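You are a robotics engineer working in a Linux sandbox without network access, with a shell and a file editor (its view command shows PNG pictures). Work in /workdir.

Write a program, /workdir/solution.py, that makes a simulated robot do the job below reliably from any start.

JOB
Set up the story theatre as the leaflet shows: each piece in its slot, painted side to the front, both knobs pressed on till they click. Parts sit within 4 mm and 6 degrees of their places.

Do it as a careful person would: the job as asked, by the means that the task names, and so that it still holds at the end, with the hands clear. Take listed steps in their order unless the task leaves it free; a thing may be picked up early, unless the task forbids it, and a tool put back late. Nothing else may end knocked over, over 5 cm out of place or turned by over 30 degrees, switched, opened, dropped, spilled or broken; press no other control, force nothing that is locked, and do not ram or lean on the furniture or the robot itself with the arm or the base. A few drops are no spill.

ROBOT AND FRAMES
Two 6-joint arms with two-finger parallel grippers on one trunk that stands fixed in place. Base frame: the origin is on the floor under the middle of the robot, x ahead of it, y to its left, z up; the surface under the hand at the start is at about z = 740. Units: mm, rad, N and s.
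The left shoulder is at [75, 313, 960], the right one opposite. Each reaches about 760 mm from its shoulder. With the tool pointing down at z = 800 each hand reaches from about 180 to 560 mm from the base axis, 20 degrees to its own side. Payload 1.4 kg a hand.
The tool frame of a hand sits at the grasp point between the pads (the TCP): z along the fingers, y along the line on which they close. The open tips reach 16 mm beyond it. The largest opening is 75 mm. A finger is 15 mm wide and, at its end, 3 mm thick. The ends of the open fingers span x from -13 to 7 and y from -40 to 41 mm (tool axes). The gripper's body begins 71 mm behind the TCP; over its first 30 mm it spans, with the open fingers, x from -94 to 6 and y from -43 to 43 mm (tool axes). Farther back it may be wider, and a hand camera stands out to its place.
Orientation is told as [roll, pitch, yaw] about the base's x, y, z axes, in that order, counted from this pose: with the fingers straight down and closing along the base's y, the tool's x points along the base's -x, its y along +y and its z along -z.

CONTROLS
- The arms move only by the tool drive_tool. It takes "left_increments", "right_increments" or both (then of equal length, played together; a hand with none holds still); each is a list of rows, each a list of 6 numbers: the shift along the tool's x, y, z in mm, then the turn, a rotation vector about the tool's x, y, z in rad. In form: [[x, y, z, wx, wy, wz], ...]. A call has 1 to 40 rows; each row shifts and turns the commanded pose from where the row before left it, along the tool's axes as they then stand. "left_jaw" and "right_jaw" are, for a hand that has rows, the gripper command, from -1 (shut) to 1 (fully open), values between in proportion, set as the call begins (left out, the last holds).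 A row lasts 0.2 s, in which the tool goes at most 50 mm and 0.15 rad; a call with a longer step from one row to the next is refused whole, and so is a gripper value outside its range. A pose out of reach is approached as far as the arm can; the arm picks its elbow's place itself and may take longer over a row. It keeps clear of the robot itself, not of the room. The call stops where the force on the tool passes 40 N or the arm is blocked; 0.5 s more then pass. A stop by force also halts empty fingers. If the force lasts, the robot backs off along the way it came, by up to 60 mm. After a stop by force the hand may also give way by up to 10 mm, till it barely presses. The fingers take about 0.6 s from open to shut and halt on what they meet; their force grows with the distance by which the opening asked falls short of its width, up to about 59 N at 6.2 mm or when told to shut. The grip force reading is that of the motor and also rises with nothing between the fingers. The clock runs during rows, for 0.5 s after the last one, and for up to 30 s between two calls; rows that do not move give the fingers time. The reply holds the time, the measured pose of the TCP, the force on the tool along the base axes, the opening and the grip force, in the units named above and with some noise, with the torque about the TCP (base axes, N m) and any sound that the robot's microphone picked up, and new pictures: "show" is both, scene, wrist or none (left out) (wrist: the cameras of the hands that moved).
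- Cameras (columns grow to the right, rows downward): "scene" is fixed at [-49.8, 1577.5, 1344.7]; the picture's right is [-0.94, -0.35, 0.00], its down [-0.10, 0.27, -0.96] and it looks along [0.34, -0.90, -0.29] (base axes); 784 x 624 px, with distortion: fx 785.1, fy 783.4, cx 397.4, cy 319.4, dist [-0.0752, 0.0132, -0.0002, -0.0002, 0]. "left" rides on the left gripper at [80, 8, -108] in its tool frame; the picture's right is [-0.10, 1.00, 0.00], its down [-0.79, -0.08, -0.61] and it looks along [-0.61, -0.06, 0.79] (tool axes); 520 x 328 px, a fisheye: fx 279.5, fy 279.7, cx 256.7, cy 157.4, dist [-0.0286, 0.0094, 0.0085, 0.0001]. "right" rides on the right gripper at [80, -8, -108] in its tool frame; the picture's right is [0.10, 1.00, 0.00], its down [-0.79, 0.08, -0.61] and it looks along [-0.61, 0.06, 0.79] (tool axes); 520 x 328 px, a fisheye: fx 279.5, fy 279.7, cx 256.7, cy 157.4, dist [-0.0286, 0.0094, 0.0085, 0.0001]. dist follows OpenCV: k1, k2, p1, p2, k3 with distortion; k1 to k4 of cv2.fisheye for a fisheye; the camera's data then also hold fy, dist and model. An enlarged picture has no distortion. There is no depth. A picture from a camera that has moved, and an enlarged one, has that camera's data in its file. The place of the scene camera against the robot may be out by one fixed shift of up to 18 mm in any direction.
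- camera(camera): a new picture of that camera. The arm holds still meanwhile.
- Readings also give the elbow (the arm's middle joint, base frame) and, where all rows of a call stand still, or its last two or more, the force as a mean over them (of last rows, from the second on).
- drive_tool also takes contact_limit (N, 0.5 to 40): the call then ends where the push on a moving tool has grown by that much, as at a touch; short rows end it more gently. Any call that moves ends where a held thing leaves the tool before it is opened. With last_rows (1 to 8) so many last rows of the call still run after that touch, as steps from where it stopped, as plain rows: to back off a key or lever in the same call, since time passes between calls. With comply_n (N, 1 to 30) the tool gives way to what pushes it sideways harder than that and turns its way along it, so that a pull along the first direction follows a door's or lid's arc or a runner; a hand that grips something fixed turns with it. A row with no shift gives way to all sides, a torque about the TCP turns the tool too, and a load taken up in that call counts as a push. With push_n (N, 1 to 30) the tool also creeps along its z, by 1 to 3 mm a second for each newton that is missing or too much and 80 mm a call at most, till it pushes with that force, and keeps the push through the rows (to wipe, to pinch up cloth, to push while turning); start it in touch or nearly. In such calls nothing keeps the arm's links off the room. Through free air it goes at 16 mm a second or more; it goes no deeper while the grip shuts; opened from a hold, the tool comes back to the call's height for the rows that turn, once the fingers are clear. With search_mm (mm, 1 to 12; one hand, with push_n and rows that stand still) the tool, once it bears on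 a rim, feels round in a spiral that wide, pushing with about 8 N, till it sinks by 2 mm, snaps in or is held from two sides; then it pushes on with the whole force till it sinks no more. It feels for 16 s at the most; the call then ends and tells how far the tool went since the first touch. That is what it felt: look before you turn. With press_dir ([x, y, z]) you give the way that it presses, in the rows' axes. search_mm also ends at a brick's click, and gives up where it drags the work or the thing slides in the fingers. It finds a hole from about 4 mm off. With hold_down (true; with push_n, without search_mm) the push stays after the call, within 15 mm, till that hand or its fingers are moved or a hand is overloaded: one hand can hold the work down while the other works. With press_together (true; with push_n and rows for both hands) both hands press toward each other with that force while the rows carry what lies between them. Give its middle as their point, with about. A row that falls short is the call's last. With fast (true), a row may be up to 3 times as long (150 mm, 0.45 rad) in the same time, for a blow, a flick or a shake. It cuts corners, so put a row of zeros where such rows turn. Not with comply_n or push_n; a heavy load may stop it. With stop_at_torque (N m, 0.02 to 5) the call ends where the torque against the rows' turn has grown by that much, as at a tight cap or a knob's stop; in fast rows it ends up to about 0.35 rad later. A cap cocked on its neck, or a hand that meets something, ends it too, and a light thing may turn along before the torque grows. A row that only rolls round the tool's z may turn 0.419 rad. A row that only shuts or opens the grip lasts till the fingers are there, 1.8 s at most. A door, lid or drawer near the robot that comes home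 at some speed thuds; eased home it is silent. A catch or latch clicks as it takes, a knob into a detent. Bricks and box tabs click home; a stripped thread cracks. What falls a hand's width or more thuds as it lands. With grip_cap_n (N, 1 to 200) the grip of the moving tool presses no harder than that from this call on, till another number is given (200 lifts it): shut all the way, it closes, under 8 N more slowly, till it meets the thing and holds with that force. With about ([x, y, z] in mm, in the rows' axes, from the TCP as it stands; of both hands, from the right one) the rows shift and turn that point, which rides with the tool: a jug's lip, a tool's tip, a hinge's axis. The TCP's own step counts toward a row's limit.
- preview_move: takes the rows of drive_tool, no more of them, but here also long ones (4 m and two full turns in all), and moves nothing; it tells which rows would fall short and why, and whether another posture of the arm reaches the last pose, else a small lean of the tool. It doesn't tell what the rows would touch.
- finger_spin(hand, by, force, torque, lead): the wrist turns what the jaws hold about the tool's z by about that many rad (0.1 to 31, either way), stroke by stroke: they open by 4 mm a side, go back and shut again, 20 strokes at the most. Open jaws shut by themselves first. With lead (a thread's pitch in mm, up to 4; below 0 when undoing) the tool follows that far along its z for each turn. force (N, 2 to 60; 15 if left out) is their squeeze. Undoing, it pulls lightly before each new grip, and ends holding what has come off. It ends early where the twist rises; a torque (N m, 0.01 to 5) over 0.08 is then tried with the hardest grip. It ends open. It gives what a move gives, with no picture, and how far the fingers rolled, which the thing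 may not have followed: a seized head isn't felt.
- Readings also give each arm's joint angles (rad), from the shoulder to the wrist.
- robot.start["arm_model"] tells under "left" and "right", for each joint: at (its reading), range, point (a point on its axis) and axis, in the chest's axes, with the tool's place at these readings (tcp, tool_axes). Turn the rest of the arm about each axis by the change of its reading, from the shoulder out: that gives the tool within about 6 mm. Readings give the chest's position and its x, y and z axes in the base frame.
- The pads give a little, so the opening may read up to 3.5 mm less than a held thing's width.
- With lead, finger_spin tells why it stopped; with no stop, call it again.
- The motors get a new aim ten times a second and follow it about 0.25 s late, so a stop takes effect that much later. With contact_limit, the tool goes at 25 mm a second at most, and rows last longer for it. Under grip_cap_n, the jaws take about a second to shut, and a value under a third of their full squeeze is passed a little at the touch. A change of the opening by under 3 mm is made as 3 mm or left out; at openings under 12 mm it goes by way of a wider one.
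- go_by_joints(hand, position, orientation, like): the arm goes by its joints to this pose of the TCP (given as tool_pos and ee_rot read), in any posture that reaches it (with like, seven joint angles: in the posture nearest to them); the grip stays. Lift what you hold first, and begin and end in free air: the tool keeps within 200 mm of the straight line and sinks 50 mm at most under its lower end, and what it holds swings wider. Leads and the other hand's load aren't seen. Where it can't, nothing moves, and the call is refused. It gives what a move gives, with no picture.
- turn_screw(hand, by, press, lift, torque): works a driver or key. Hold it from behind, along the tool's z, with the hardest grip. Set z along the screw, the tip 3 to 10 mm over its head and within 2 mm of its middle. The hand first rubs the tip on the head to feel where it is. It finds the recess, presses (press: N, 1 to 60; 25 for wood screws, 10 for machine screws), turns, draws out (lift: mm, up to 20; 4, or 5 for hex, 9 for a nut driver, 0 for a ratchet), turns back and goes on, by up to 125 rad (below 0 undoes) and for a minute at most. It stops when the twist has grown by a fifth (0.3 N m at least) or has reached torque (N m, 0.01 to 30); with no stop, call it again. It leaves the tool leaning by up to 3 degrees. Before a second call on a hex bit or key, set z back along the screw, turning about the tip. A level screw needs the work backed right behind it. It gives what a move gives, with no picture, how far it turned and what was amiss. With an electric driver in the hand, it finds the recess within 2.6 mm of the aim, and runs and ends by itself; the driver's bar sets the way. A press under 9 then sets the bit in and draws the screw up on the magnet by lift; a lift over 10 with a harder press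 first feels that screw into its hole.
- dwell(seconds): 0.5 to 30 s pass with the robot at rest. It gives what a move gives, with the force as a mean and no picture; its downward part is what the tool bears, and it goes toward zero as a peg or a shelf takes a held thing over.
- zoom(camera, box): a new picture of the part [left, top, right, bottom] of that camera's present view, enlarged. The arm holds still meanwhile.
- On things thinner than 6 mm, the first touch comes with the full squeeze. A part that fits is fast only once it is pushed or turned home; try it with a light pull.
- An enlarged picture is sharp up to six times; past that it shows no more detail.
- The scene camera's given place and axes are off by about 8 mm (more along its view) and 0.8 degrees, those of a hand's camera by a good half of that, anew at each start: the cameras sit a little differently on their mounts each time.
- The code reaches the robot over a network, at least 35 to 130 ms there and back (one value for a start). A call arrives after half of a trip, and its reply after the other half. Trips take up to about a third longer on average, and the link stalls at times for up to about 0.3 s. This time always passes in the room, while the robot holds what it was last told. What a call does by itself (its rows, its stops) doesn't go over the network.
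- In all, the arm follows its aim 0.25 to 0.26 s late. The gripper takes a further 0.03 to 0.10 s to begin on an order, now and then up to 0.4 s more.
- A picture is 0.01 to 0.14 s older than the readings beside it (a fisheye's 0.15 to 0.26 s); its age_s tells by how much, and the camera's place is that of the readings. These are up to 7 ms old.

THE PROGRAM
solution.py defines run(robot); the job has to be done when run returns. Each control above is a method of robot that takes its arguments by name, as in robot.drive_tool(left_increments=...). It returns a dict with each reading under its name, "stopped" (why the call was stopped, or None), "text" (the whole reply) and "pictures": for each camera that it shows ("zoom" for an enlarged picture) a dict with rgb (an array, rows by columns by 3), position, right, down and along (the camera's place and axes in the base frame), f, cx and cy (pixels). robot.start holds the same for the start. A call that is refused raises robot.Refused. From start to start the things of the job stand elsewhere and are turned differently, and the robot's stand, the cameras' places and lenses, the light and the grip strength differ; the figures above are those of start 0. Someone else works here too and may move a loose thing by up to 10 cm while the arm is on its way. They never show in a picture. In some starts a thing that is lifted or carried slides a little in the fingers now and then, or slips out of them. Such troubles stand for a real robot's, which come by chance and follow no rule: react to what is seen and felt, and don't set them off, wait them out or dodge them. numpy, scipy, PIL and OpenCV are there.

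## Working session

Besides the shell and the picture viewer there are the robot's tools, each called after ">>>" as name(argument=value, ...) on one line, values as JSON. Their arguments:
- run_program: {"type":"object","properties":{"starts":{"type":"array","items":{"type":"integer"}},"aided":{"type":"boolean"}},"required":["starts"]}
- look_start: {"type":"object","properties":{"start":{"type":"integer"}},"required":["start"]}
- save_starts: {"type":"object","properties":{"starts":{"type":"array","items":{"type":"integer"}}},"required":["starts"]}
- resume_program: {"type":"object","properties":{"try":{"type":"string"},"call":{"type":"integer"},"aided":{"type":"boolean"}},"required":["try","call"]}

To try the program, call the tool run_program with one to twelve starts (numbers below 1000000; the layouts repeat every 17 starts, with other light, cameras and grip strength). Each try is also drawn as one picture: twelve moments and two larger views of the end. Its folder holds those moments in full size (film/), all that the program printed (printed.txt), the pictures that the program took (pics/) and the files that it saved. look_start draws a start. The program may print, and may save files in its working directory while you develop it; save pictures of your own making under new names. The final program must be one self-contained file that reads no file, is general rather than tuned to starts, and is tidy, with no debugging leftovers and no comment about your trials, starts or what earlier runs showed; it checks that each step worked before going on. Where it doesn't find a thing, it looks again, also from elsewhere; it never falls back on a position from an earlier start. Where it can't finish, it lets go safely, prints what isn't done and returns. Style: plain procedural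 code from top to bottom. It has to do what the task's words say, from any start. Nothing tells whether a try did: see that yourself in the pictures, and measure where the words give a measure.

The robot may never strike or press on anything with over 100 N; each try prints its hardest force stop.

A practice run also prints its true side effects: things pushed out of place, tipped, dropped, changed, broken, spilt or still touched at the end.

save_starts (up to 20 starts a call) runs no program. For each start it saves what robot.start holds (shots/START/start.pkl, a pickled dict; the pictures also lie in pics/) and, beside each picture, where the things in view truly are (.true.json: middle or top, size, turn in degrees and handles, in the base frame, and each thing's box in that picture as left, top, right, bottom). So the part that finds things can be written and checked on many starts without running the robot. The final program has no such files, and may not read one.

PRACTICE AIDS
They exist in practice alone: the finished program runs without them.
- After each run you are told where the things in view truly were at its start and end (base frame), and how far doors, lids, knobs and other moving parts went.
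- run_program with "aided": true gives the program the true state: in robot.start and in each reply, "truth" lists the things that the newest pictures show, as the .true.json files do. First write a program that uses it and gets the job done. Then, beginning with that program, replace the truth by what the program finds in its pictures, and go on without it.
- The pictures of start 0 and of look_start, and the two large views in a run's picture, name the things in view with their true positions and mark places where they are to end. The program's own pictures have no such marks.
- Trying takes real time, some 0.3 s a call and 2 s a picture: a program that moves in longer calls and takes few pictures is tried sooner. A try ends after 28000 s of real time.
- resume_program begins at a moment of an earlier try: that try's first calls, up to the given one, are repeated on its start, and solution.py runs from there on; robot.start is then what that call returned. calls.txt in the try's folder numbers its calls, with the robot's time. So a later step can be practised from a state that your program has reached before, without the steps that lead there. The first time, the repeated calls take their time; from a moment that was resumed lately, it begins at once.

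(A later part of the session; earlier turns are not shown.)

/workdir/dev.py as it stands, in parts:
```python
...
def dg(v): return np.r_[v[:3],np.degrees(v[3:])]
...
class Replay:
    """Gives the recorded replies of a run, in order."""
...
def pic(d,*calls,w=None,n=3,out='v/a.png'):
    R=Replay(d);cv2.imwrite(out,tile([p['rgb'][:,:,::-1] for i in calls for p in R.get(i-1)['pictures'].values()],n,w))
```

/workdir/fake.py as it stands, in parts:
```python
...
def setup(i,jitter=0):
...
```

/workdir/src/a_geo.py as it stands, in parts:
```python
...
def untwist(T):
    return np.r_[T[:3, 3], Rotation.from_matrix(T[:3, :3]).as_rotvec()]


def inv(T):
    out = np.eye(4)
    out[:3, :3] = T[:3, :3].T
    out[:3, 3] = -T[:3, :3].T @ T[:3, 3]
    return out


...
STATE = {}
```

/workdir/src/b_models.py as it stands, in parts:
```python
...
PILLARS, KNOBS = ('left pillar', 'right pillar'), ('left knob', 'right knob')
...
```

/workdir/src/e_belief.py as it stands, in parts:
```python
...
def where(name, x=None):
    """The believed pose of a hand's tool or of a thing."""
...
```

>>> run_program(starts=[12,1,8])

```text
start 12: the program ran to its end; ended at 239 s after 126 calls; force stops 0; side effects: none; picture: runs/018_start12/film.png
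truly, at the start (base frame, mm): theatre stage middle [480.0, -55.0, 751.0], turned 98.0 degrees; toy sheep middle [393.0, 330.0, 767.0], turned -84.0 degrees; toy duck middle [401.0, 252.0, 766.0], turned -84.0 degrees; toy hare middle [410.0, 178.0, 773.0], turned -84.0 degrees; apple tree middle [461.0, 346.0, 797.0], turned -84.0 degrees; meadow gate middle [471.0, 261.0, 774.0], turned -84.0 degrees; toy barn middle [480.0, 177.0, 788.0], turned -84.0 degrees; meadow backdrop middle [630.0, 279.0, 812.0], turned -84.0 degrees; left stage curtain middle [545.0, 320.0, 810.0], turned -84.0 degrees; right stage curtain middle [556.0, 221.0, 810.0], turned -84.0 degrees; stage arch middle [532.0, -301.0, 766.0], turned 5.0 degrees; stage pillar middle [608.0, -370.0, 829.0], turned -85.0 degrees; stage pillar middle [614.0, -449.0, 829.0], turned -85.0 degrees; round knob middle [468.0, -381.0, 757.0], turned -85.0 degrees; round knob middle [472.0, -437.0, 757.0], turned -108.0 degrees; theatre tray middle [538.0, -380.0, 750.0], turned -85.0 degrees
truly, at the end (base frame, mm): theatre stage middle [369.0, -44.0, 751.0], turned -95.0 degrees; toy sheep middle [393.0, 330.0, 767.0], turned -84.0 degrees; toy duck middle [401.0, 252.0, 766.0], turned -84.0 degrees; toy hare middle [410.0, 178.0, 773.0], turned -84.0 degrees; apple tree middle [461.0, 346.0, 797.0], turned -84.0 degrees; meadow gate middle [471.0, 261.0, 774.0], turned -84.0 degrees; toy barn middle [480.0, 177.0, 788.0], turned -84.0 degrees; meadow backdrop middle [630.0, 279.0, 812.0], turned -84.0 degrees; left stage curtain middle [545.0, 320.0, 810.0], turned -84.0 degrees; right stage curtain middle [556.0, 221.0, 810.0], turned -84.0 degrees; stage arch middle [532.0, -301.0, 766.0],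 turned 5.0 degrees; stage pillar middle [324.0, 83.0, 831.0], turned -95.0 degrees; stage pillar middle [303.0, -160.0, 831.0], turned -95.0 degrees; round knob middle [468.0, -381.0, 757.0], turned -85.0 degrees; round knob middle [472.0, -437.0, 757.0], turned -108.0 degrees; theatre tray middle [539.0, -380.0, 750.0], turned -85.0 degrees
on.py", line 1728, in body
    install(name)
    ~~~~~~~^^^^^^
  File "solution.py", line 1663, in install
    take(hand, name, G)
    ~~~~^^^^^^^^^^^^^^^
  File "solution.py", line 1236, in take
    raise Trouble(f'the grip on the {name} is wrong')
<run_path>.Trouble: the grip on the arch is wrong

calls 126 sim 238.9 real 241 cpu 10

start 1: the program ran to its end; ended at 380 s after 193 calls; force stops 0; side effects: none; picture: runs/018_start1/film.png
truly, at the start (base frame, mm): theatre stage middle [358.0, -138.0, 751.0], turned 0.0 degrees; toy sheep middle [230.0, 281.0, 767.0], turned -84.0 degrees; toy duck middle [237.0, 203.0, 766.0], turned -84.0 degrees; toy hare middle [245.0, 129.0, 773.0], turned -84.0 degrees; apple tree middle [298.0, 296.0, 797.0], turned -84.0 degrees; meadow gate middle [307.0, 212.0, 774.0], turned -84.0 degrees; toy barn middle [315.0, 127.0, 788.0], turned -84.0 degrees; meadow backdrop middle [466.0, 228.0, 812.0], turned -84.0 degrees; left stage curtain middle [381.0, 270.0, 810.0], turned -84.0 degrees; right stage curtain middle [392.0, 170.0, 810.0], turned -84.0 degrees; stage arch middle [361.0, -342.0, 766.0], turned -10.0 degrees; stage pillar middle [418.0, -427.0, 829.0], turned -100.0 degrees; stage pillar middle [404.0, -506.0, 829.0], turned -100.0 degrees; round knob middle [280.0, -404.0, 757.0], turned -100.0 degrees; round knob middle [256.0, -443.0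, 757.0], turned -52.0 degrees; scenery board middle [352.0, 216.0, 748.0], turned -84.0 degrees
truly, at the end (base frame, mm): theatre stage middle [333.0, -92.0, 751.0], turned -83.0 degrees; toy sheep middle [238.0, 368.0, 767.0], turned -84.0 degrees; toy duck middle [246.0, 290.0, 766.0], turned -84.0 degrees; toy hare middle [253.0, 216.0, 773.0], turned -84.0 degrees; apple tree middle [307.0, 383.0, 797.0], turned -84.0 degrees; meadow gate middle [315.0, 299.0, 774.0], turned -84.0 degrees; toy barn middle [324.0, 214.0, 788.0], turned -84.0 degrees; meadow backdrop middle [475.0, 314.0, 812.0], turned -84.0 degrees; left stage curtain middle [390.0, 356.0, 810.0], turned -85.0 degrees; right stage curtain middle [400.0, 257.0, 810.0], turned -85.0 degrees; stage arch middle [277.0, -99.0, 907.0], turned 97.0 degrees; stage pillar middle [261.0, 22.0, 831.0], turned -82.0 degrees; stage pillar middle [293.0, -220.0, 831.0], turned -82.0 degrees; round knob middle [280.0, -404.0, 757.0], turned -100.0 degrees; round knob middle [256.0, -443.0, 757.0], turned -52.0 degrees; scenery board middle [360.0, 303.0, 748.0], turned -84.0 degrees
1707, in dev_run
    try: body(Recorder(robot))
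         ~~~~^^^^^^^^^^^^^^^^^
  File "solution.py", line 1728, in body
    install(name)
    ~~~~~~~^^^^^^
  File "solution.py", line 1661, in install
    raise Trouble(f'the {name} is out of reach')
<run_path>.Trouble: the right knob is out of reach

calls 193 sim 380.0 real 371 cpu 16

start 8: the program ran to its end; ended at 385 s after 200 calls; force stops 0; side effects: none; picture: runs/018_start8/film.png
truly, at the start (base frame, mm): theatre stage middle [570.0, -38.0, 751.0], turned 179.0 degrees; toy sheep middle [385.0, 347.0, 767.0], turned -97.0 degrees; toy duck middle [376.0, 269.0, 766.0], turned -97.0 degrees; toy hare middle [367.0, 195.0, 773.0], turned -97.0 degrees; apple tree middle [456.0, 346.0, 797.0], turned -97.0 degrees; meadow gate middle [446.0, 262.0, 774.0], turned -97.0 degrees; toy barn middle [436.0, 178.0, 788.0], turned -97.0 degrees; meadow backdrop middle [605.0, 243.0, 812.0], turned -97.0 degrees; left stage curtain middle [531.0, 302.0, 810.0], turned -97.0 degrees; right stage curtain middle [519.0, 203.0, 810.0], turned -97.0 degrees; stage arch middle [388.0, -40.0, 760.0], turned 91.0 degrees; stage pillar middle [550.0, -324.0, 829.0], turned -89.0 degrees; stage pillar middle [551.0, -404.0, 829.0], turned -89.0 degrees; round knob middle [410.0, -325.0, 757.0], turned -89.0 degrees; round knob middle [425.0, -410.0, 757.0], turned 40.0 degrees; theatre tray middle [480.0, -330.0, 750.0], turned -89.0 degrees
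truly, at the end (base frame, mm): theatre stage middle [379.0, -36.0, 751.0], turned -91.0 degrees; toy sheep middle [385.0, 347.0, 767.0], turned -97.0 degrees; toy duck middle [376.0, 269.0, 766.0], turned -97.0 degrees; toy hare middle [367.0, 195.0, 773.0], turned -97.0 degrees; apple tree middle [456.0, 346.0, 797.0], turned -97.0 degrees; meadow gate middle [446.0, 262.0, 774.0], turned -97.0 degrees; toy barn middle [436.0, 178.0, 788.0], turned -97.0 degrees; meadow backdrop middle [605.0, 243.0, 812.0], turned -97.0 degrees; left stage curtain middle [531.0, 302.0, 810.0], turned -97.0 degrees; right stage curtain middle [519.0, 203.0, 810.0], turned -97.0 degrees; stage arch middle [322.0, -36.0, 907.0], turned 89.0 degrees; stage pillar middle [325.0, 87.0, 831.0], turned -90.0 degrees; stage pillar middle [321.0, -157.0, 831.0], turned -90.0 degrees; round knob middle [412.0, -326.0, 757.0], turned -89.0 degrees; round knob middle [426.0, -411.0, 757.0], turned 41.0 degrees; theatre tray middle [482.0, -329.0, 750.0], turned -89.0 degrees
, line 1728, in body
    install(name)
    ~~~~~~~^^^^^^
  File "solution.py", line 1663, in install
    take(hand, name, G)
    ~~~~^^^^^^^^^^^^^^^
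  File "solution.py", line 1236, in take
    raise Trouble(f'the grip on the {name} is wrong')
<run_path>.Trouble: the grip on the right knob is wrong

calls 200 sim 384.8 real 409 cpu 14
```

```bash
cd /workdir && grep -v "sight\|find\|fingers\|checkpoint\|opened\|grasp .*\[0, 0" runs/018_start1/log.txt | cut -c1-140 | head -130
```

```text
[18] loose r arch 0.79 [ 357.58 -349.89  745.94]
[18] loose r left knob 1.0 [ 273.98 -409.75  746.01]
[18] loose r right knob 1.0 [ 273.98 -409.75  746.01]
[22] loose l right knob 0.0 [595.    92.29 740.  ]
[22] loose l right knob 0.0 [416. 262. 756.]
[22] loose l right knob 0.15 [422.99 609.85 740.06]
[22] loose l right knob 0.2 [366.05 610.08 739.99]
[22] loose l right knob 0.46 [347.49 618.97 739.9 ]
[22] loose l right knob 0.04 [397.1  660.27 740.01]
[22] loose l right knob 0.48 [445.22 652.37 740.  ]
[26] loose l right knob 0.0 [ 274.18 -402.91  746.  ]
[26] loose l right knob 0.0 [560.33 158.   740.  ]
[30] loose l right knob 0.0 [412.   253.33 756.  ]
[30] loose l right knob 0.0 [422.91 718.96 740.  ]
[30] loose l right knob 0.17 [454.48 715.86 740.03]
[34] loose l right knob 0.32 [464.91 642.35 739.99]
[34] loose l right knob 0.48 [506.35 662.77 740.09]
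[34] loose l right knob 0.52 [506.07 690.34 740.04]
[38] loose l right knob 0.0 [556.89 132.89 740.  ]
[38] loose l right knob 0.61 [460.91 159.71 755.94]
[38] (154.3897221649273, 0) {'stage': array([ 360., -146.,   -1.]), 'board': array([363., 209., -86.]), 'tray': array([ 342., -428., -101.])
[38] working place [330.03 -93.13 -88.86]
[38] way stage 27 22.49
[38] pinch left [ -6.23  41.     8.27   0.   -15.     0.  ] 29.6 9 27 27
[46] over [-0.01  0.17  0.96 -0.22 -0.31 -0.01]
[48] in [-3.56 -1.71 -5.32  0.33 -0.2  -0.34] None
[49] pinched 29.0
[50] slid [ 8.33  2.41 -0.13  0.38 -1.37  3.1 ] [-0.93  0.71  0.  ] None
[53] now [ 332.02 -100.17  -84.63] [330.03 -93.13 271.16]
[53] grasp right left pillar [1.66, -12, 0.0, 0.45, 0.44]
[55] thing left pillar 0.84 [ 0.01  0.12 -0.    0.04 -0.13  0.02]
[58] thing left pillar 0.77 [ 0.03 -0.02 -0.1  -0.03 -0.06  0.01]
[59] at grasp [ 0.08  0.55  0.21 -0.15 -0.2   0.13]
[60] shut 21.2 [ 0.24  0.76  0.88 -0.11 -0.08  0.08]
[61] lifted [ 1.55 -0.78 -3.77] 21.2 None
[69] thing left pillar 0.76 [ 0.7   0.89 -0.19  0.11 -0.53 -0.75]
[69] measured left pillar [ 6.54  1.45 26.02  0.18 -1.73 -1.15]
[73] corner (1, 1) 10.52 [3.59 2.03 1.74]
[74]  key [3.5 2.8] [ 3.67  2.5  -0.36] [-10.39  10.47   1.12] [-0.27 -0.09  3.16] None
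[75]  key [3.5 2.8] [ 3.7   2.48 -0.35] [-10.39  10.47   1.12] [-0.14  0.13  3.65] None
[76]  key [-6.5  2.8] [ 3.04  1.98 -0.47] [-10.81  12.07   0.91] [4.06 5.56 2.13] None
[77]  key [-15.57   2.8 ] [ 1.25  1.42 -0.88] [-10.74  13.45   0.97] [2.89 5.4  3.07] None
[78]  key [-21.94   2.8 ] [-2.37  0.64 -2.44] [-10.59  14.01   0.94] [2.13 5.3  1.82] None
[79]  key [-21.94   2.8 ] [-1.29  3.03 -3.25] [-11.34   4.38   0.45] [-2.87 -3.98  4.05] None
[80]  key [-21.94  -6.24] [-2.69  0.34 -3.08] [-12.09   3.83  -0.06] [-6.78 -2.47  3.44] None
[81]  key [-21.94 -11.25] [-2.35 -0.17 -3.  ] [-12.88   3.9   -0.26] [-6.71 -2.35  3.78] None
[82]  key [-21.94 -15.49] [-2.23 -0.75 -2.78] [-13.45   4.05  -0.28] [-7.69 -2.48  2.98] None
[84] thing left pillar 0.75 [-0.75  0.57 -2.3   0.35  0.61 -0.43]
[84] measured left pillar [  0.79   2.52   7.7  -13.2    4.59  -0.92]
[84]   true [ 0.16  0.57 -6.09]
[85]  key [-10.97 -15.49] [ 2.24  0.99 -6.03] [-8.4   2.93 -0.41] [2.8  4.03 5.19] None
[86]  key [ -5.49 -10.33] [  3.11  -0.18 -10.63] [-1.86  1.43 -0.16] [ 3.88  5.99 -0.72] None
[87]  key [0. 0.] [  3.91   1.5  -11.05] [-0.44  0.36 -0.11] [3.9  4.61 4.09] None
[88] pressed [-2.29  0.26  0.46  0.31  0.46 -0.19] [2.24 3.32 8.22] None
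[90] thing left pillar 0.79 [-0.27  0.23  0.13 -0.09  0.06 -0.2 ]
[90] measured left pillar [ 0.15  0.61 -0.25  0.24  0.12 -0.4 ]
[93] thing left pillar 0.92 [-0.15 -0.06 -0.35 -0.37 -0.05  0.19]
[93] placed left pillar [-0.    0.55 -0.6  -0.13  0.07 -0.2 ]
[93] grasp right right pillar [1.66, -12, 0.0, 0.45, 0.44]
[97] thing right pillar 0.91 [ 0.06  0.13  0.01 -0.01 -0.13  0.  ]
[100] thing right pillar 0.82 [ 0.37  0.    0.   -0.06 -0.18  0.17]
[101] at grasp [ 0.44 -0.39  0.95  0.   -0.13 -0.26]
[102] shut 21.0 [ 0.21  0.43  1.01  0.26 -0.06 -0.16]
[103] lifted [ 0.77 -0.92 -4.06] 21.0 None
[109] thing right pillar 0.75 [ 0.04  0.26  0.14  0.22  0.03 -1.02]
[109] measured right pillar [ 1.45  3.71 30.22  0.44 -0.48 -1.63]
[113] corner (1, 1) 10.52 [3.76 2.83 0.75]
[114]  key [3.5 2.8] [ 3.25  2.46 -2.27] [-10.6   10.46   0.89] [-0.46  0.69  2.25] None
[115]  key [3.5 2.8] [ 3.53  2.86 -3.15] [-10.61  10.58   0.9 ] [-1.87  0.02  3.64] None
[116]  key [3.5 2.8] [ 3.92  2.94 -3.14] [-10.61  10.57   1.02] [-2.48 -0.14  4.07] None
[117]  key [-6.5  2.8] [ 0.11  2.57 -3.63] [-10.57  11.74   0.61] [-1.7   1.73  3.67] None
[118]  key [-11.16   2.8 ] [-1.56  2.62 -3.43] [-10.46  12.45   0.58] [-2.26  2.02  2.46] None
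[119]  key [-11.16   2.8 ] [-0.61  2.74 -3.06] [-10.97   2.45   0.69] [-2.72 -1.12  4.21] None
[120]  key [-11.16  -5.8 ] [-1.65  1.64 -3.65] [-12.12   2.34   0.41] [-5.05 -0.94  3.32] None
[121]  key [-11.16 -12.76] [-2.03 -0.64 -4.91] [-12.92   2.14   0.26] [-6.57 -0.71  0.5 ] None
[122]  key [-11.16 -16.3 ] [-2.1  -0.56 -6.05] [-13.44   2.11   0.13] [-6.31 -0.37  4.17] None
[123]  key [-11.16 -19.95] [-2.44 -0.81 -6.02] [-14.07   2.08  -0.01] [-7.44  0.49  3.24] None
[125] thing right pillar 0.75 [-0.2  -0.28 -0.14 -0.24 -0.03 -0.46]
[125] measured right pillar [  0.87   2.69   7.54 -14.37   2.15  -0.42]
[125]   true [-0.42  0.59 -6.07]
[126]  key [ -5.58 -19.95] [ 1.2   0.33 -6.21] [-9.19  1.29 -0.27] [3.51 0.43 5.09] None
[127]  key [ -2.79 -13.3 ] [ 1.67 -0.47 -9.66] [-2.93  0.44  0.06] [3.96 0.39 1.92] None
[128]  key [0. 0.] [  2.88   0.01 -12.24] [-0.83  0.1   0.35] [ 5.08  0.14 -0.12] None
[129] pressed [-0.84  0.33 -1.26  0.26  0.08 -0.33] [-3.83 -0.16  7.85] None
[131] thing right pillar 0.86 [ 0.16 -0.46 -0.1  -0.34  0.02 -0.18]
[131] measured right pillar [ 0.21  0.51 -1.1   0.03 -0.04 -0.4 ]
[134] thing right pillar 0.89 [ 0.15  0.36 -0.31 -0.13 -0.2   0.2 ]
[134] placed right pillar [ 0.36  0.87 -1.41 -0.11 -0.23 -0.2 ]
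[134] grasp right arch [1.68, -12, 0.0, 0.45, 0.45]
[138] thing arch 0.98 [ 0.03 -0.    0.05  0.01 -0.04  0.03]
[141] thing arch 0.87 [-0.26  0.02 -0.09  0.13 -0.05  0.01]
[143] at grasp [ 0.52 -0.4   0.18  0.19  0.09 -0.15]
[144] shut 11.2 [ 0.11 -0.35  0.18  0.08 -0.02 -0.15]
[145] lifted [ 0.3  -0.02 -5.08] 11.2 None
[151] thing left pillar 0.64 [ 0.02 -0.01 -0.   -0.26  0.19 -0.37]
[151] thing right pillar 0.73 [-0.03  0.04 -0.01 -0.15 -0.09 -0.19]
[151] thing arch 0.78 [ 0.52  0.07 -6.57  0.06  0.3  -0.1 ]
[151] measured arch [ 3.31  0.64 36.43  0.74 -0.06 -0.28]
[154] thing left pillar 0.68 [ 0.03 -0.02 -0.01 -0.03  0.01 -0.34]
[154] thing right pillar 0.74 [-0.03  0.03 -0.01 -0.05 -0.02 -0.38]
[154] thing arch 0.8 [ 0.1   0.05 -0.01  0.01  0.   -0.01]
[154] measured arch [ 1.52 -1.18 29.75 -0.23 -0.12 -0.08]
[156] over [-0.   -0.5  25.15 -0.13 -0.11  0.07]
[157]  peck [-0.13 -1.19 21.46 -0.13 -0.11  0.19] [1.59 0.5  1.63] None
[158]  peck [-0.27 -0.62 18.46 -0.01 -0.04  0.11] [ 0.18 -0.43  1.67] None
[159]  peck [-0.4  -0.3  15.07 -0.02 -0.03  0.11] [ 0.06 -0.12  1.84] None
[160] pressed [-0.92  0.08 -0.54  0.14 -0.07  0.04] [-1.99 -1.61  5.42] None
[162] thing left pillar 0.78 [ 0.01 -0.04 -0.01  0.32 -0.9  -0.54]
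[162] thing right pillar 0.86 [-0.02  0.02 -0.01  0.02 -0.45 -0.13]
[162] thing arch 0.72 [ 0.05 -0.2   0.12 -0.2   0.16 -0.04]
[162] measured arch [ 0.67 -0.24 -0.08  0.02  0.08 -0.06]
[165] thing arch 0.84 [ 0.24  0.14 -0.25  0.08 -0.12 -0.07]
[165] placed arch [-0.73  0.13 -0.33  0.1  -0.04  0.02]
[165] way board 12 33.73
[165] pinch left [  0.   -45.    24.64   0.    -6.     0.  ] 8 40.0 12 12
[173] over [ 0.09  0.16  0.97 -0.1   0.25 -0.05]
[175] in [ 0.18 -0.89 -3.7  -0.02 -0.11 -0.36] None
[176] pinched 7.2
[177] slid [17.4   1.27 -0.87 -0.36 -3.92 -0.2 ] [-0.89 -8.71 11.41] None
[180] now [374.38 291.22 -85.66] [372.   310.   275.02]
[180] way board 3 71.24
[180] pinch left [  0.   -45.    25.27  23.49  -0.   178.46] 8 40.0 3 3
[186] over [-0.42  0.31  0.18 -0.07 -0.39  0.09]
[188] in [-2.46 -0.15 -0.3  -0.1  -0.24 -0.31] None
[189] pinched 7.2
[190] slid [10.47  0.99  0.85  0.13 -2.76 -0.32] [ 3.44 -5.03  3.82] None
[193] now [373.59 297.5  -85.85] [372.   310.   -85.01]
[193] Traceback (most recent call last):
  File "solution.py", line 1707, in dev_run
    try: body(Recorder(robot))
```

```bash
cd /workdir && grep -v "sight\|find\|fingers\|checkpoint\|opened\|grasp .*\[0, 0\| key" runs/018_start12/log.txt | cut -c1-140 | head -60;  grep -v "sight\|find\|fingers\|checkpoint\|opened\|grasp .*\[0, 0\| key" runs/018_start8/log.txt | cut -c1-140 | awk '/grasp right arch/{c++} c>=2' | head -40
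```

```text
[18] loose r left knob 1.0 [ 478.02 -433.2   746.02]
[18] loose r left knob 1.0 [ 473.88 -377.26  746.05]
[18] loose r left knob 0.0 [407.2 283.6 756. ]
[18] loose r right knob 1.0 [ 478.02 -433.2   746.02]
[18] loose r right knob 1.0 [ 473.88 -377.26  746.05]
[18] loose r right knob 0.0 [407.2 283.6 756. ]
[22] loose l arch 0.64 [ 543.77 -264.43  745.83]
[22] (292.0, 0.0) {'stage': array([483., -51.,  99.]), 'board': array([514., 271., -83.]), 'tray': array([ 543., -375.,  -84.]), 'arch': arr
[22] working place [374.   -41.11 -90.06]
[22] way stage 51 18.7
[22] pinch right [-63.77  41.     8.27  23.49  -0.   178.46] 29.6 9 51 51
[28] over [ 0.15  0.61 -0.85 -0.05 -0.06  0.39]
[30] in [ 0.38  0.43 -1.37 -0.34 -0.08  0.1 ] None
[31] pinched 29.2
[33] slid [-6.39 -0.89 -1.6   0.16  0.99 -3.16] [6.37 4.43 0.35] None
[36] now [372.81 -36.09 -93.66] [374.   -41.11 269.97]
[36] grasp right left pillar [1.59, -30, 0.0, 0.45, 0.44]
[40] thing left pillar 0.82 [ 0.11  0.11  0.02 -0.04 -0.    0.07]
[43] thing left pillar 0.79 [ 0.18  0.13 -0.08  0.02 -0.05  0.1 ]
[44] at grasp [-1.3   0.23  0.38  0.18  0.02 -0.41]
[45] shut 21.1 [-0.67  0.36  0.96  0.4  -0.31 -0.2 ]
[46] lifted [ 0.5  -0.42 -4.22] 21.1 None
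[52] thing left pillar 0.73 [-0.    2.39 -0.43  0.06  0.1   0.38]
[52] measured left pillar [ 0.92  1.48 27.07  0.4  -0.59  0.33]
[57] corner (1, 1) 10.52 [3.83 1.85 0.78]
[66] thing left pillar 0.78 [-0.03 -1.22 -0.04 -0.41 -0.02  0.13]
[66] measured left pillar [  0.34   1.57   7.05 -10.06   4.72   0.88]
[66]   true [ 0.81  0.59 -6.53]
[70] pressed [-1.71  1.25  0.38  0.42  0.06  0.24] [-1.37  0.76  7.8 ] None
[72] thing left pillar 0.81 [-0.12 -0.65 -0.14 -0.22 -0.05  0.07]
[72] measured left pillar [-0.5  -0.09 -0.07  0.37 -0.34  0.59]
[75] thing left pillar 0.93 [-0.19 -0.08 -0.32 -0.96  0.52 -0.15]
[75] placed left pillar [-0.69 -0.17 -0.39 -0.6   0.18  0.45]
[75] grasp right right pillar [1.57, -36, 0.0, 0.45, 0.44]
[78] thing right pillar 0.72 [-0.01  0.1  -0.01  0.02 -0.    0.  ]
[82] thing right pillar 0.88 [ 0.11  0.07 -0.01 -0.02 -0.07  0.08]
[83] at grasp [-0.58 -0.1  -0.02  0.14 -0.29 -0.2 ]
[84] shut 21.1 [-1.36 -0.73  0.06  0.09 -0.29 -0.11]
[85] lifted [-1.81  0.63 -3.72] 21.1 None
[90] thing right pillar 0.69 [ 0.03  0.58 -0.26 -0.35  0.07 -0.84]
[90] measured right pillar [ 0.11  4.67 29.51  0.07 -0.15 -1.16]
[96] corner (1, 1) 10.52 [4.16 1.16 1.61]
[106] thing right pillar 0.73 [ 0.52 -0.64 -0.38 -0.51 -0.29  0.16]
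[106] measured right pillar [  0.05   2.24   6.63 -12.73   0.8   -0.42]
[106]   true [ 0.09  0.64 -6.71]
[110] pressed [-1.68  5.54 -3.    1.3   0.28 -0.92] [-3.09 -0.26 12.83] None
[112] thing right pillar 0.78 [ 0.54 -8.65  1.22 -5.06 -0.22 -0.18]
[112] measured right pillar [-0.15  0.7  -0.35 -3.37  0.15 -0.68]
[116] thing right pillar 0.9 [-0.09 -0.47 -1.48  1.64 -0.21  0.17]
[116] placed right pillar [-0.25  0.15 -1.8  -1.73 -0.06 -0.51]
[116] grasp right arch [1.64, -12, 0.0, 0.45, 0.45]
[119] thing arch 0.44 [-0.32  7.    0.03  0.04  0.01  0.63]
[122] thing arch 0.46 [-0.51  0.16 -0.01  0.05  0.01  0.03]
[123] at grasp [ 0.44  0.2   1.5  -0.46 -0.09  0.14]
[124] shut 0.0 [ 0.02  1.29  2.03 -0.39 -0.08 -0.08]
[126] Traceback (most recent call last):
  File "solution.py", line 1707, in dev_run
    try: body(Recorder(robot))
         ~~~~^^^^^^^^^^^^^^^^^
  File "solution.py", line 1728, in body
[134] grasp right arch [1.64, -12, 0.0, 0.45, 0.45]
[137] thing arch 0.83 [-0.    0.04 -0.08 -0.09  0.04 -0.04]
[140] thing arch 0.93 [ 0.91  0.09 -0.01  0.03  0.02  0.02]
[143] at grasp [ 1.51  0.25  1.25  0.04  0.13 -0.17]
[144] shut 11.4 [ 1.25 -0.45  1.4   0.12  0.13 -0.06]
[145] lifted [ 1.19  0.3  -4.59] 11.4 None
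[152] thing left pillar 0.79 [-0.    0.02 -0.    0.04 -0.08 -0.27]
[152] thing right pillar 0.66 [-0.02  0.02 -0.01  0.02 -0.14  0.51]
[152] thing arch 0.73 [-0.86 -0.04  1.17 -0.02 -0.14 -0.15]
[152] measured arch [-5.27 -4.67 45.14 -1.26  0.09 -0.52]
[155] thing left pillar 0.68 [-0.03  0.05 -0.01 -0.04 -0.24  0.15]
[155] thing right pillar 0.67 [-0.02  0.01 -0.01 -0.02 -0.03  0.62]
[155] thing arch 0.71 [ 0.08  0.41  0.36  0.09 -0.11 -0.03]
[155] measured arch [-1.95  2.78 29.64  0.32  0.7   0.44]
[156] over [-0.13  0.71 25.32  0.24 -0.12  0.2 ]
[157]  peck [ 0.11  0.81 25.02  0.24 -0.12  0.21] [1.05 1.5  3.08] None
[158]  peck [ 0.11  0.81 25.02  0.24 -0.13  0.21] [0.04 0.69 3.17] None
[159]  peck [-0.19  0.42 25.03  0.24 -0.13  0.21] [-0.32  0.66  3.02] None
[161] thing left pillar 0.65 [-0.04  0.04 -0.01 -0.03 -0.01  0.28]
[161] thing right pillar 0.75 [-0.01 -0.01 -0.01  0.08  0.05  1.12]
[161] thing arch 0.87 [-0.32 -0.22 -1.18 -0.31  0.3   0.06]
[161] measured arch [ 0.46  1.65 23.81  0.02  0.15  0.59]
[165] thing left pillar 0.76 [-0.02 -0.   -0.    0.06  0.28 -0.75]
[165] thing right pillar 0.77 [-0.01 -0.01 -0.01  0.02 -0.04  0.61]
[165] thing arch 0.82 [ 0.01 -0.04  0.41 -0.06  0.03  0.  ]
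[165] measured arch [ 1.11 -1.13 30.78 -0.21 -0.13  0.27]
[171] over [ 0.31  0.29 26.52  0.06 -0.08 -0.07]
[172]  peck [-1.43  1.68 24.1   0.39  0.27 -0.  ] [1.44 1.85 1.86] None
[173]  peck [-1.13  1.87 24.2   0.39  0.27 -0.  ] [1.97 2.44 3.98] None
[175] thing left pillar 0.74 [-0.03  0.06 -0.01 -0.1  -0.05  0.21]
[175] thing right pillar 0.8 [-0.01 -0.01 -0.01 -0.1  -0.    0.54]
[175] thing arch 0.8 [ 0.27 -0.11  0.33  0.05 -0.37 -0.  ]
[175] measured arch [-0.93  2.15 24.38  0.43 -0.08  0.03]
[179] thing left pillar 0.72 [-0.03  0.04 -0.    0.1   0.02 -0.13]
[179] thing right pillar 0.79 [-0.01 -0.02 -0.01  0.05  0.01  0.27]
[179] thing arch 0.87 [ 0.   -0.15  0.08 -0.12  0.01 -0.05]
[179] measured arch [-0.41  1.2  30.07  0.12 -0.08  0.03]
[181] over [-0.75  0.04 25.38  0.22  0.21 -0.06]
[182]  peck [-0.03 -0.4  21.61  0.    0.09 -0.11] [-1.37 -0.96  1.05] None
[183]  peck [ 0.09 -0.44 16.73  0.11  0.08 -0.09] [-0.29 -0.05  1.81] None
```

```bash
cd /workdir && grep -v "find\|fingers\|checkpoint\|opened\|grasp .*\[0, 0\| key" runs/018_start8/log.txt | cut -c1-140 | awk '/^\[184\]/{c++} c>=1' | head -40; grep "loose" runs/018_start8/log.txt; python - <<'EOF'
exec(open('dev.py').read())
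R=Replay('runs/018_start8')
print([(i+1,r[0]) for i,r in enumerate(R.rec) if i>188])
EOF
```

```text
[184]  peck [-0.16 -0.17 11.85  0.11  0.07 -0.09] [-0.36 -0.19  1.46] None
[185] pressed [ 0.41 -0.02 -1.74 -0.38 -0.41  0.03] [ 0.68  0.46 13.3 ] None
[187] sight r stage 0.98
[187] sight lz stage 0.88
[187] thing left pillar 0.81 [-0.03  0.01 -0.01 -0.12  0.03 -0.28]
[187] thing right pillar 0.85 [-0.02 -0.01 -0.01 -0.07 -0.2   0.08]
[187] thing arch 0.82 [-1.46  0.01  0.2  -0.35  0.61  0.05]
[187] measured arch [-1.65 -0.41 -0.88 -0.86  0.13 -0.01]
[190] sight r stage 0.99
[190] thing arch 0.85 [ 0.07  0.49  0.49 -0.13 -0.4  -0.18]
[190] placed arch [-0.94 -0.11 -0.4  -0.99 -0.27 -0.3 ]
[190] grasp right right knob [1.63, -12, 0.0, 0.39, 0.45]
[193] sight r tray 0.9
[193] thing right knob 0.74 [-0.8  -0.31  0.01  0.   -0.01 -0.03]
[196] sight r tray 0.9
[196] thing right knob 0.64 [-0.7  -0.28 -0.06 -0.    0.02 -0.03]
[197] at grasp [ 0.27  0.62 -0.08  0.06  0.1   0.33]
[198] shut 25.5 [ 0.32 -0.68  0.25  0.31 -0.02  0.16]
[200] Traceback (most recent call last):
  File "solution.py", line 1707, in dev_run
    try: body(Recorder(robot))
         ~~~~^^^^^^^^^^^^^^^^^
  File "solution.py", line 1728, in body
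    install(name)
    ~~~~~~~^^^^^^
  File "solution.py", line 1663, in install
    take(hand, name, G)
    ~~~~^^^^^^^^^^^^^^^
  File "solution.py", line 1236, in take
    raise Trouble(f'the grip on the {name} is wrong')
<run_path>.Trouble: the grip on the right knob is wrong

[18] loose r arch 0.8 [386.08 -35.76 739.98]
[18] loose r left knob 0.96 [ 428.04 -406.28  746.04]
[18] loose r left knob 0.96 [ 411.95 -320.83  746.06]
[18] loose r right knob 0.96 [ 428.04 -406.28  746.04]
[18] loose r right knob 0.89 [ 411.97 -320.84  746.06]
[(190, 'camera'), (191, 'drive_tool'), (192, 'drive_tool'), (193, 'camera'), (194, 'drive_tool'), (195, 'drive_tool'), (196, 'camera'), (197, 'drive_tool'), (198, 'drive_tool'), (199, 'drive_tool'), (200, 'drive_tool')]
```

```bash
cd /workdir && python - <<'EOF'
exec(open('dev.py').read())
pic('runs/018_start8',193,196,n=2)
im=cv2.imread('v/a.png');cv2.imwrite('v/a.png',cv2.resize(im,None,fx=1.3,fy=1.3,interpolation=cv2.INTER_CUBIC))
EOF
grep -h -A12 '"round knob"' shots/8/pics/*right.true.json | tr -d ' \n' | cut -c1-700; echo; grep -h -A12 '"round knob"' shots/12/pics/*right.true.json | tr -d ' \n' | cut -c1-700
```

```text
{"time_s":0.0,"things":[{"name":"theatrestage","centre":[570.0,-38.0,751.0],"size":[280.0,156.0,22.0],"yaw":179.0,"tilt":0,"foot_top_z":[740.0,762.0],"box":[231,112,350,246]},{"name":"toysheep","centre":[385.0,347.0,767.0],"size":[38.0,8.0,46.0],"yaw":-97.0,"tilt":0,"foot_top_z":[744.0,789.0],"box":[497,121,519,139]},{"name":"toyduck","centre":[376.0,269.0,766.0],"size":[37.0,8.0,44.0],"yaw":-97.0,"tilt":0,"foot_top_z":[744.0,788.0],"box":[473,109,492,127]},{"name":"toyhare","centre":[367.0,195.0,773.0],"size":[36.0,8.0,59.0],"yaw":-97.0,"tilt":0,"foot_top_z":[744.0,803.0],"box":[443,97,472,123]},{"name":"appletree","centre":[456.0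,346.0,797.0],"size":[56.0,8.0,107.0],"yaw":-97.0,"tilt":0,"f

{"time_s":0.0,"things":[{"name":"theatrestage","centre":[480.0,-55.0,751.0],"size":[280.0,156.0,22.0],"yaw":98.0,"tilt":0,"foot_top_z":[740.0,762.0],"box":[397,163,526,236]},{"name":"toysheep","centre":[393.0,330.0,767.0],"size":[38.0,8.0,46.0],"yaw":-84.0,"tilt":0,"foot_top_z":[744.0,789.0],"box":[568,175,573,181]},{"name":"toyduck","centre":[401.0,252.0,766.0],"size":[37.0,8.0,44.0],"yaw":-84.0,"tilt":0,"foot_top_z":[744.0,788.0],"box":[554,176,566,190]},{"name":"toyhare","centre":[410.0,178.0,773.0],"size":[36.0,8.0,59.0],"yaw":-84.0,"tilt":0,"foot_top_z":[744.0,803.0],"box":[537,177,556,197]},{"name":"appletree","centre":[461.0,346.0,797.0],"size":[56.0,8.0,107.0],"yaw":-84.0,"tilt":0,"f
```

View /workdir/v/a.png

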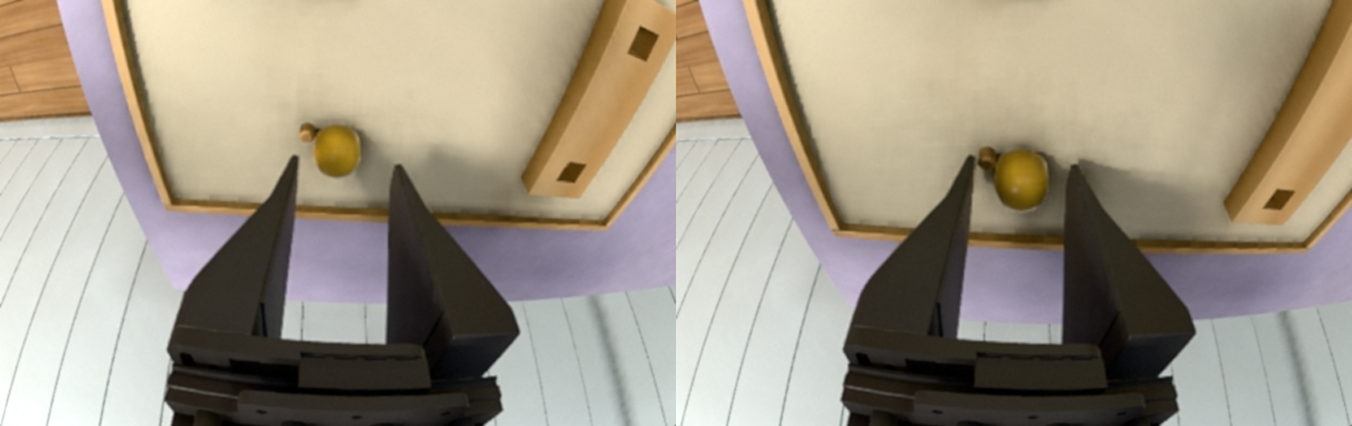

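```bash
cd /workdir && python - <<'EOF'
exec(open('fake.py').read())
for i in range(17):
    setup(i)
    print(i,[ (STATE['on'][k][0],np.round(dg(untwist(inv(where('tray'))@where(k)))[[0,1,5]]).tolist()) for k in (*KNOBS,'arch')])
EOF
python - <<'EOF'
exec(open('/workdir/dev.py').read())
pic('runs/018_start8',196,n=1)
im=cv2.imread('v/a.png')[95:175,215:305];cv2.imwrite('v/a.png',cv2.resize(im,None,fx=6,fy=6,interpolation=cv2.INTER_CUBIC))
EOF
```

```text
0 [('tray', [-79.0, -61.0, 151.0]), ('tray', [74.0, -70.0, 0.0]), ('table', [-301.0, -151.0, -25.0])]
1 [('tray', [-4.0, -70.0, 0.0]), ('tray', [39.0, -87.0, 48.0]), ('tray', [-79.0, -1.0, 90.0])]
2 [('tray', [-4.0, -70.0, 0.0]), ('tray', [54.0, -76.0, 116.0]), ('table', [-64.0, -210.0, 179.0])]
3 [('tray', [-7.0, -70.0, 0.0]), ('tray', [73.0, -71.0, 0.0]), ('tray', [-81.0, 0.0, 90.0])]
4 [('tray', [-4.0, -69.0, 0.0]), ('tray', [76.0, -69.0, 0.0]), ('table', [-166.0, -57.0, -91.0])]
5 [('tray', [-38.0, -82.0, -146.0]), ('tray', [19.0, -81.0, 47.0]), ('tray', [-80.0, 0.0, 90.0])]
6 [('tray', [-5.0, -70.0, -0.0]), ('tray', [75.0, -69.0, -0.0]), ('tray', [-80.0, 1.0, 90.0])]
7 [('tray', [-6.0, -71.0, -0.0]), ('tray', [34.0, -75.0, -150.0]), ('tray', [-80.0, 0.0, 90.0])]
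8 [('tray', [-6.0, -70.0, 0.0]), ('tray', [79.0, -56.0, 129.0]), ('table', [-292.0, -87.0, 180.0])]
9 [('tray', [-40.0, -69.0, 36.0]), ('tray', [76.0, -69.0, 0.0]), ('table', [-359.0, -104.0, -13.0])]
10 [('tray', [-36.0, -78.0, 118.0]), ('tray', [75.0, -70.0, 0.0]), ('tray', [-80.0, 0.0, 90.0])]
11 [('tray', [-5.0, -69.0, 0.0]), ('tray', [75.0, -70.0, 0.0]), ('tray', [-80.0, 1.0, 90.0])]
12 [('tray', [-6.0, -70.0, 0.0]), ('tray', [50.0, -71.0, -23.0]), ('tray', [-80.0, 0.0, 90.0])]
13 [('tray', [-117.0, -87.0, -88.0]), ('tray', [76.0, -69.0, 0.0]), ('tray', [-79.0, -0.0, 90.0])]
14 [('tray', [-4.0, -71.0, 0.0]), ('tray', [61.0, -88.0, -121.0]), ('tray', [-80.0, -1.0, 90.0])]
15 [('tray', [-6.0, -70.0, 0.0]), ('tray', [85.0, -56.0, -11.0]), ('tray', [-80.0, -0.0, 90.0])]
16 [('tray', [-6.0, -70.0, -0.0]), ('tray', [74.0, -70.0, -0.0]), ('tray', [-80.0, 1.0, 90.0])]
```

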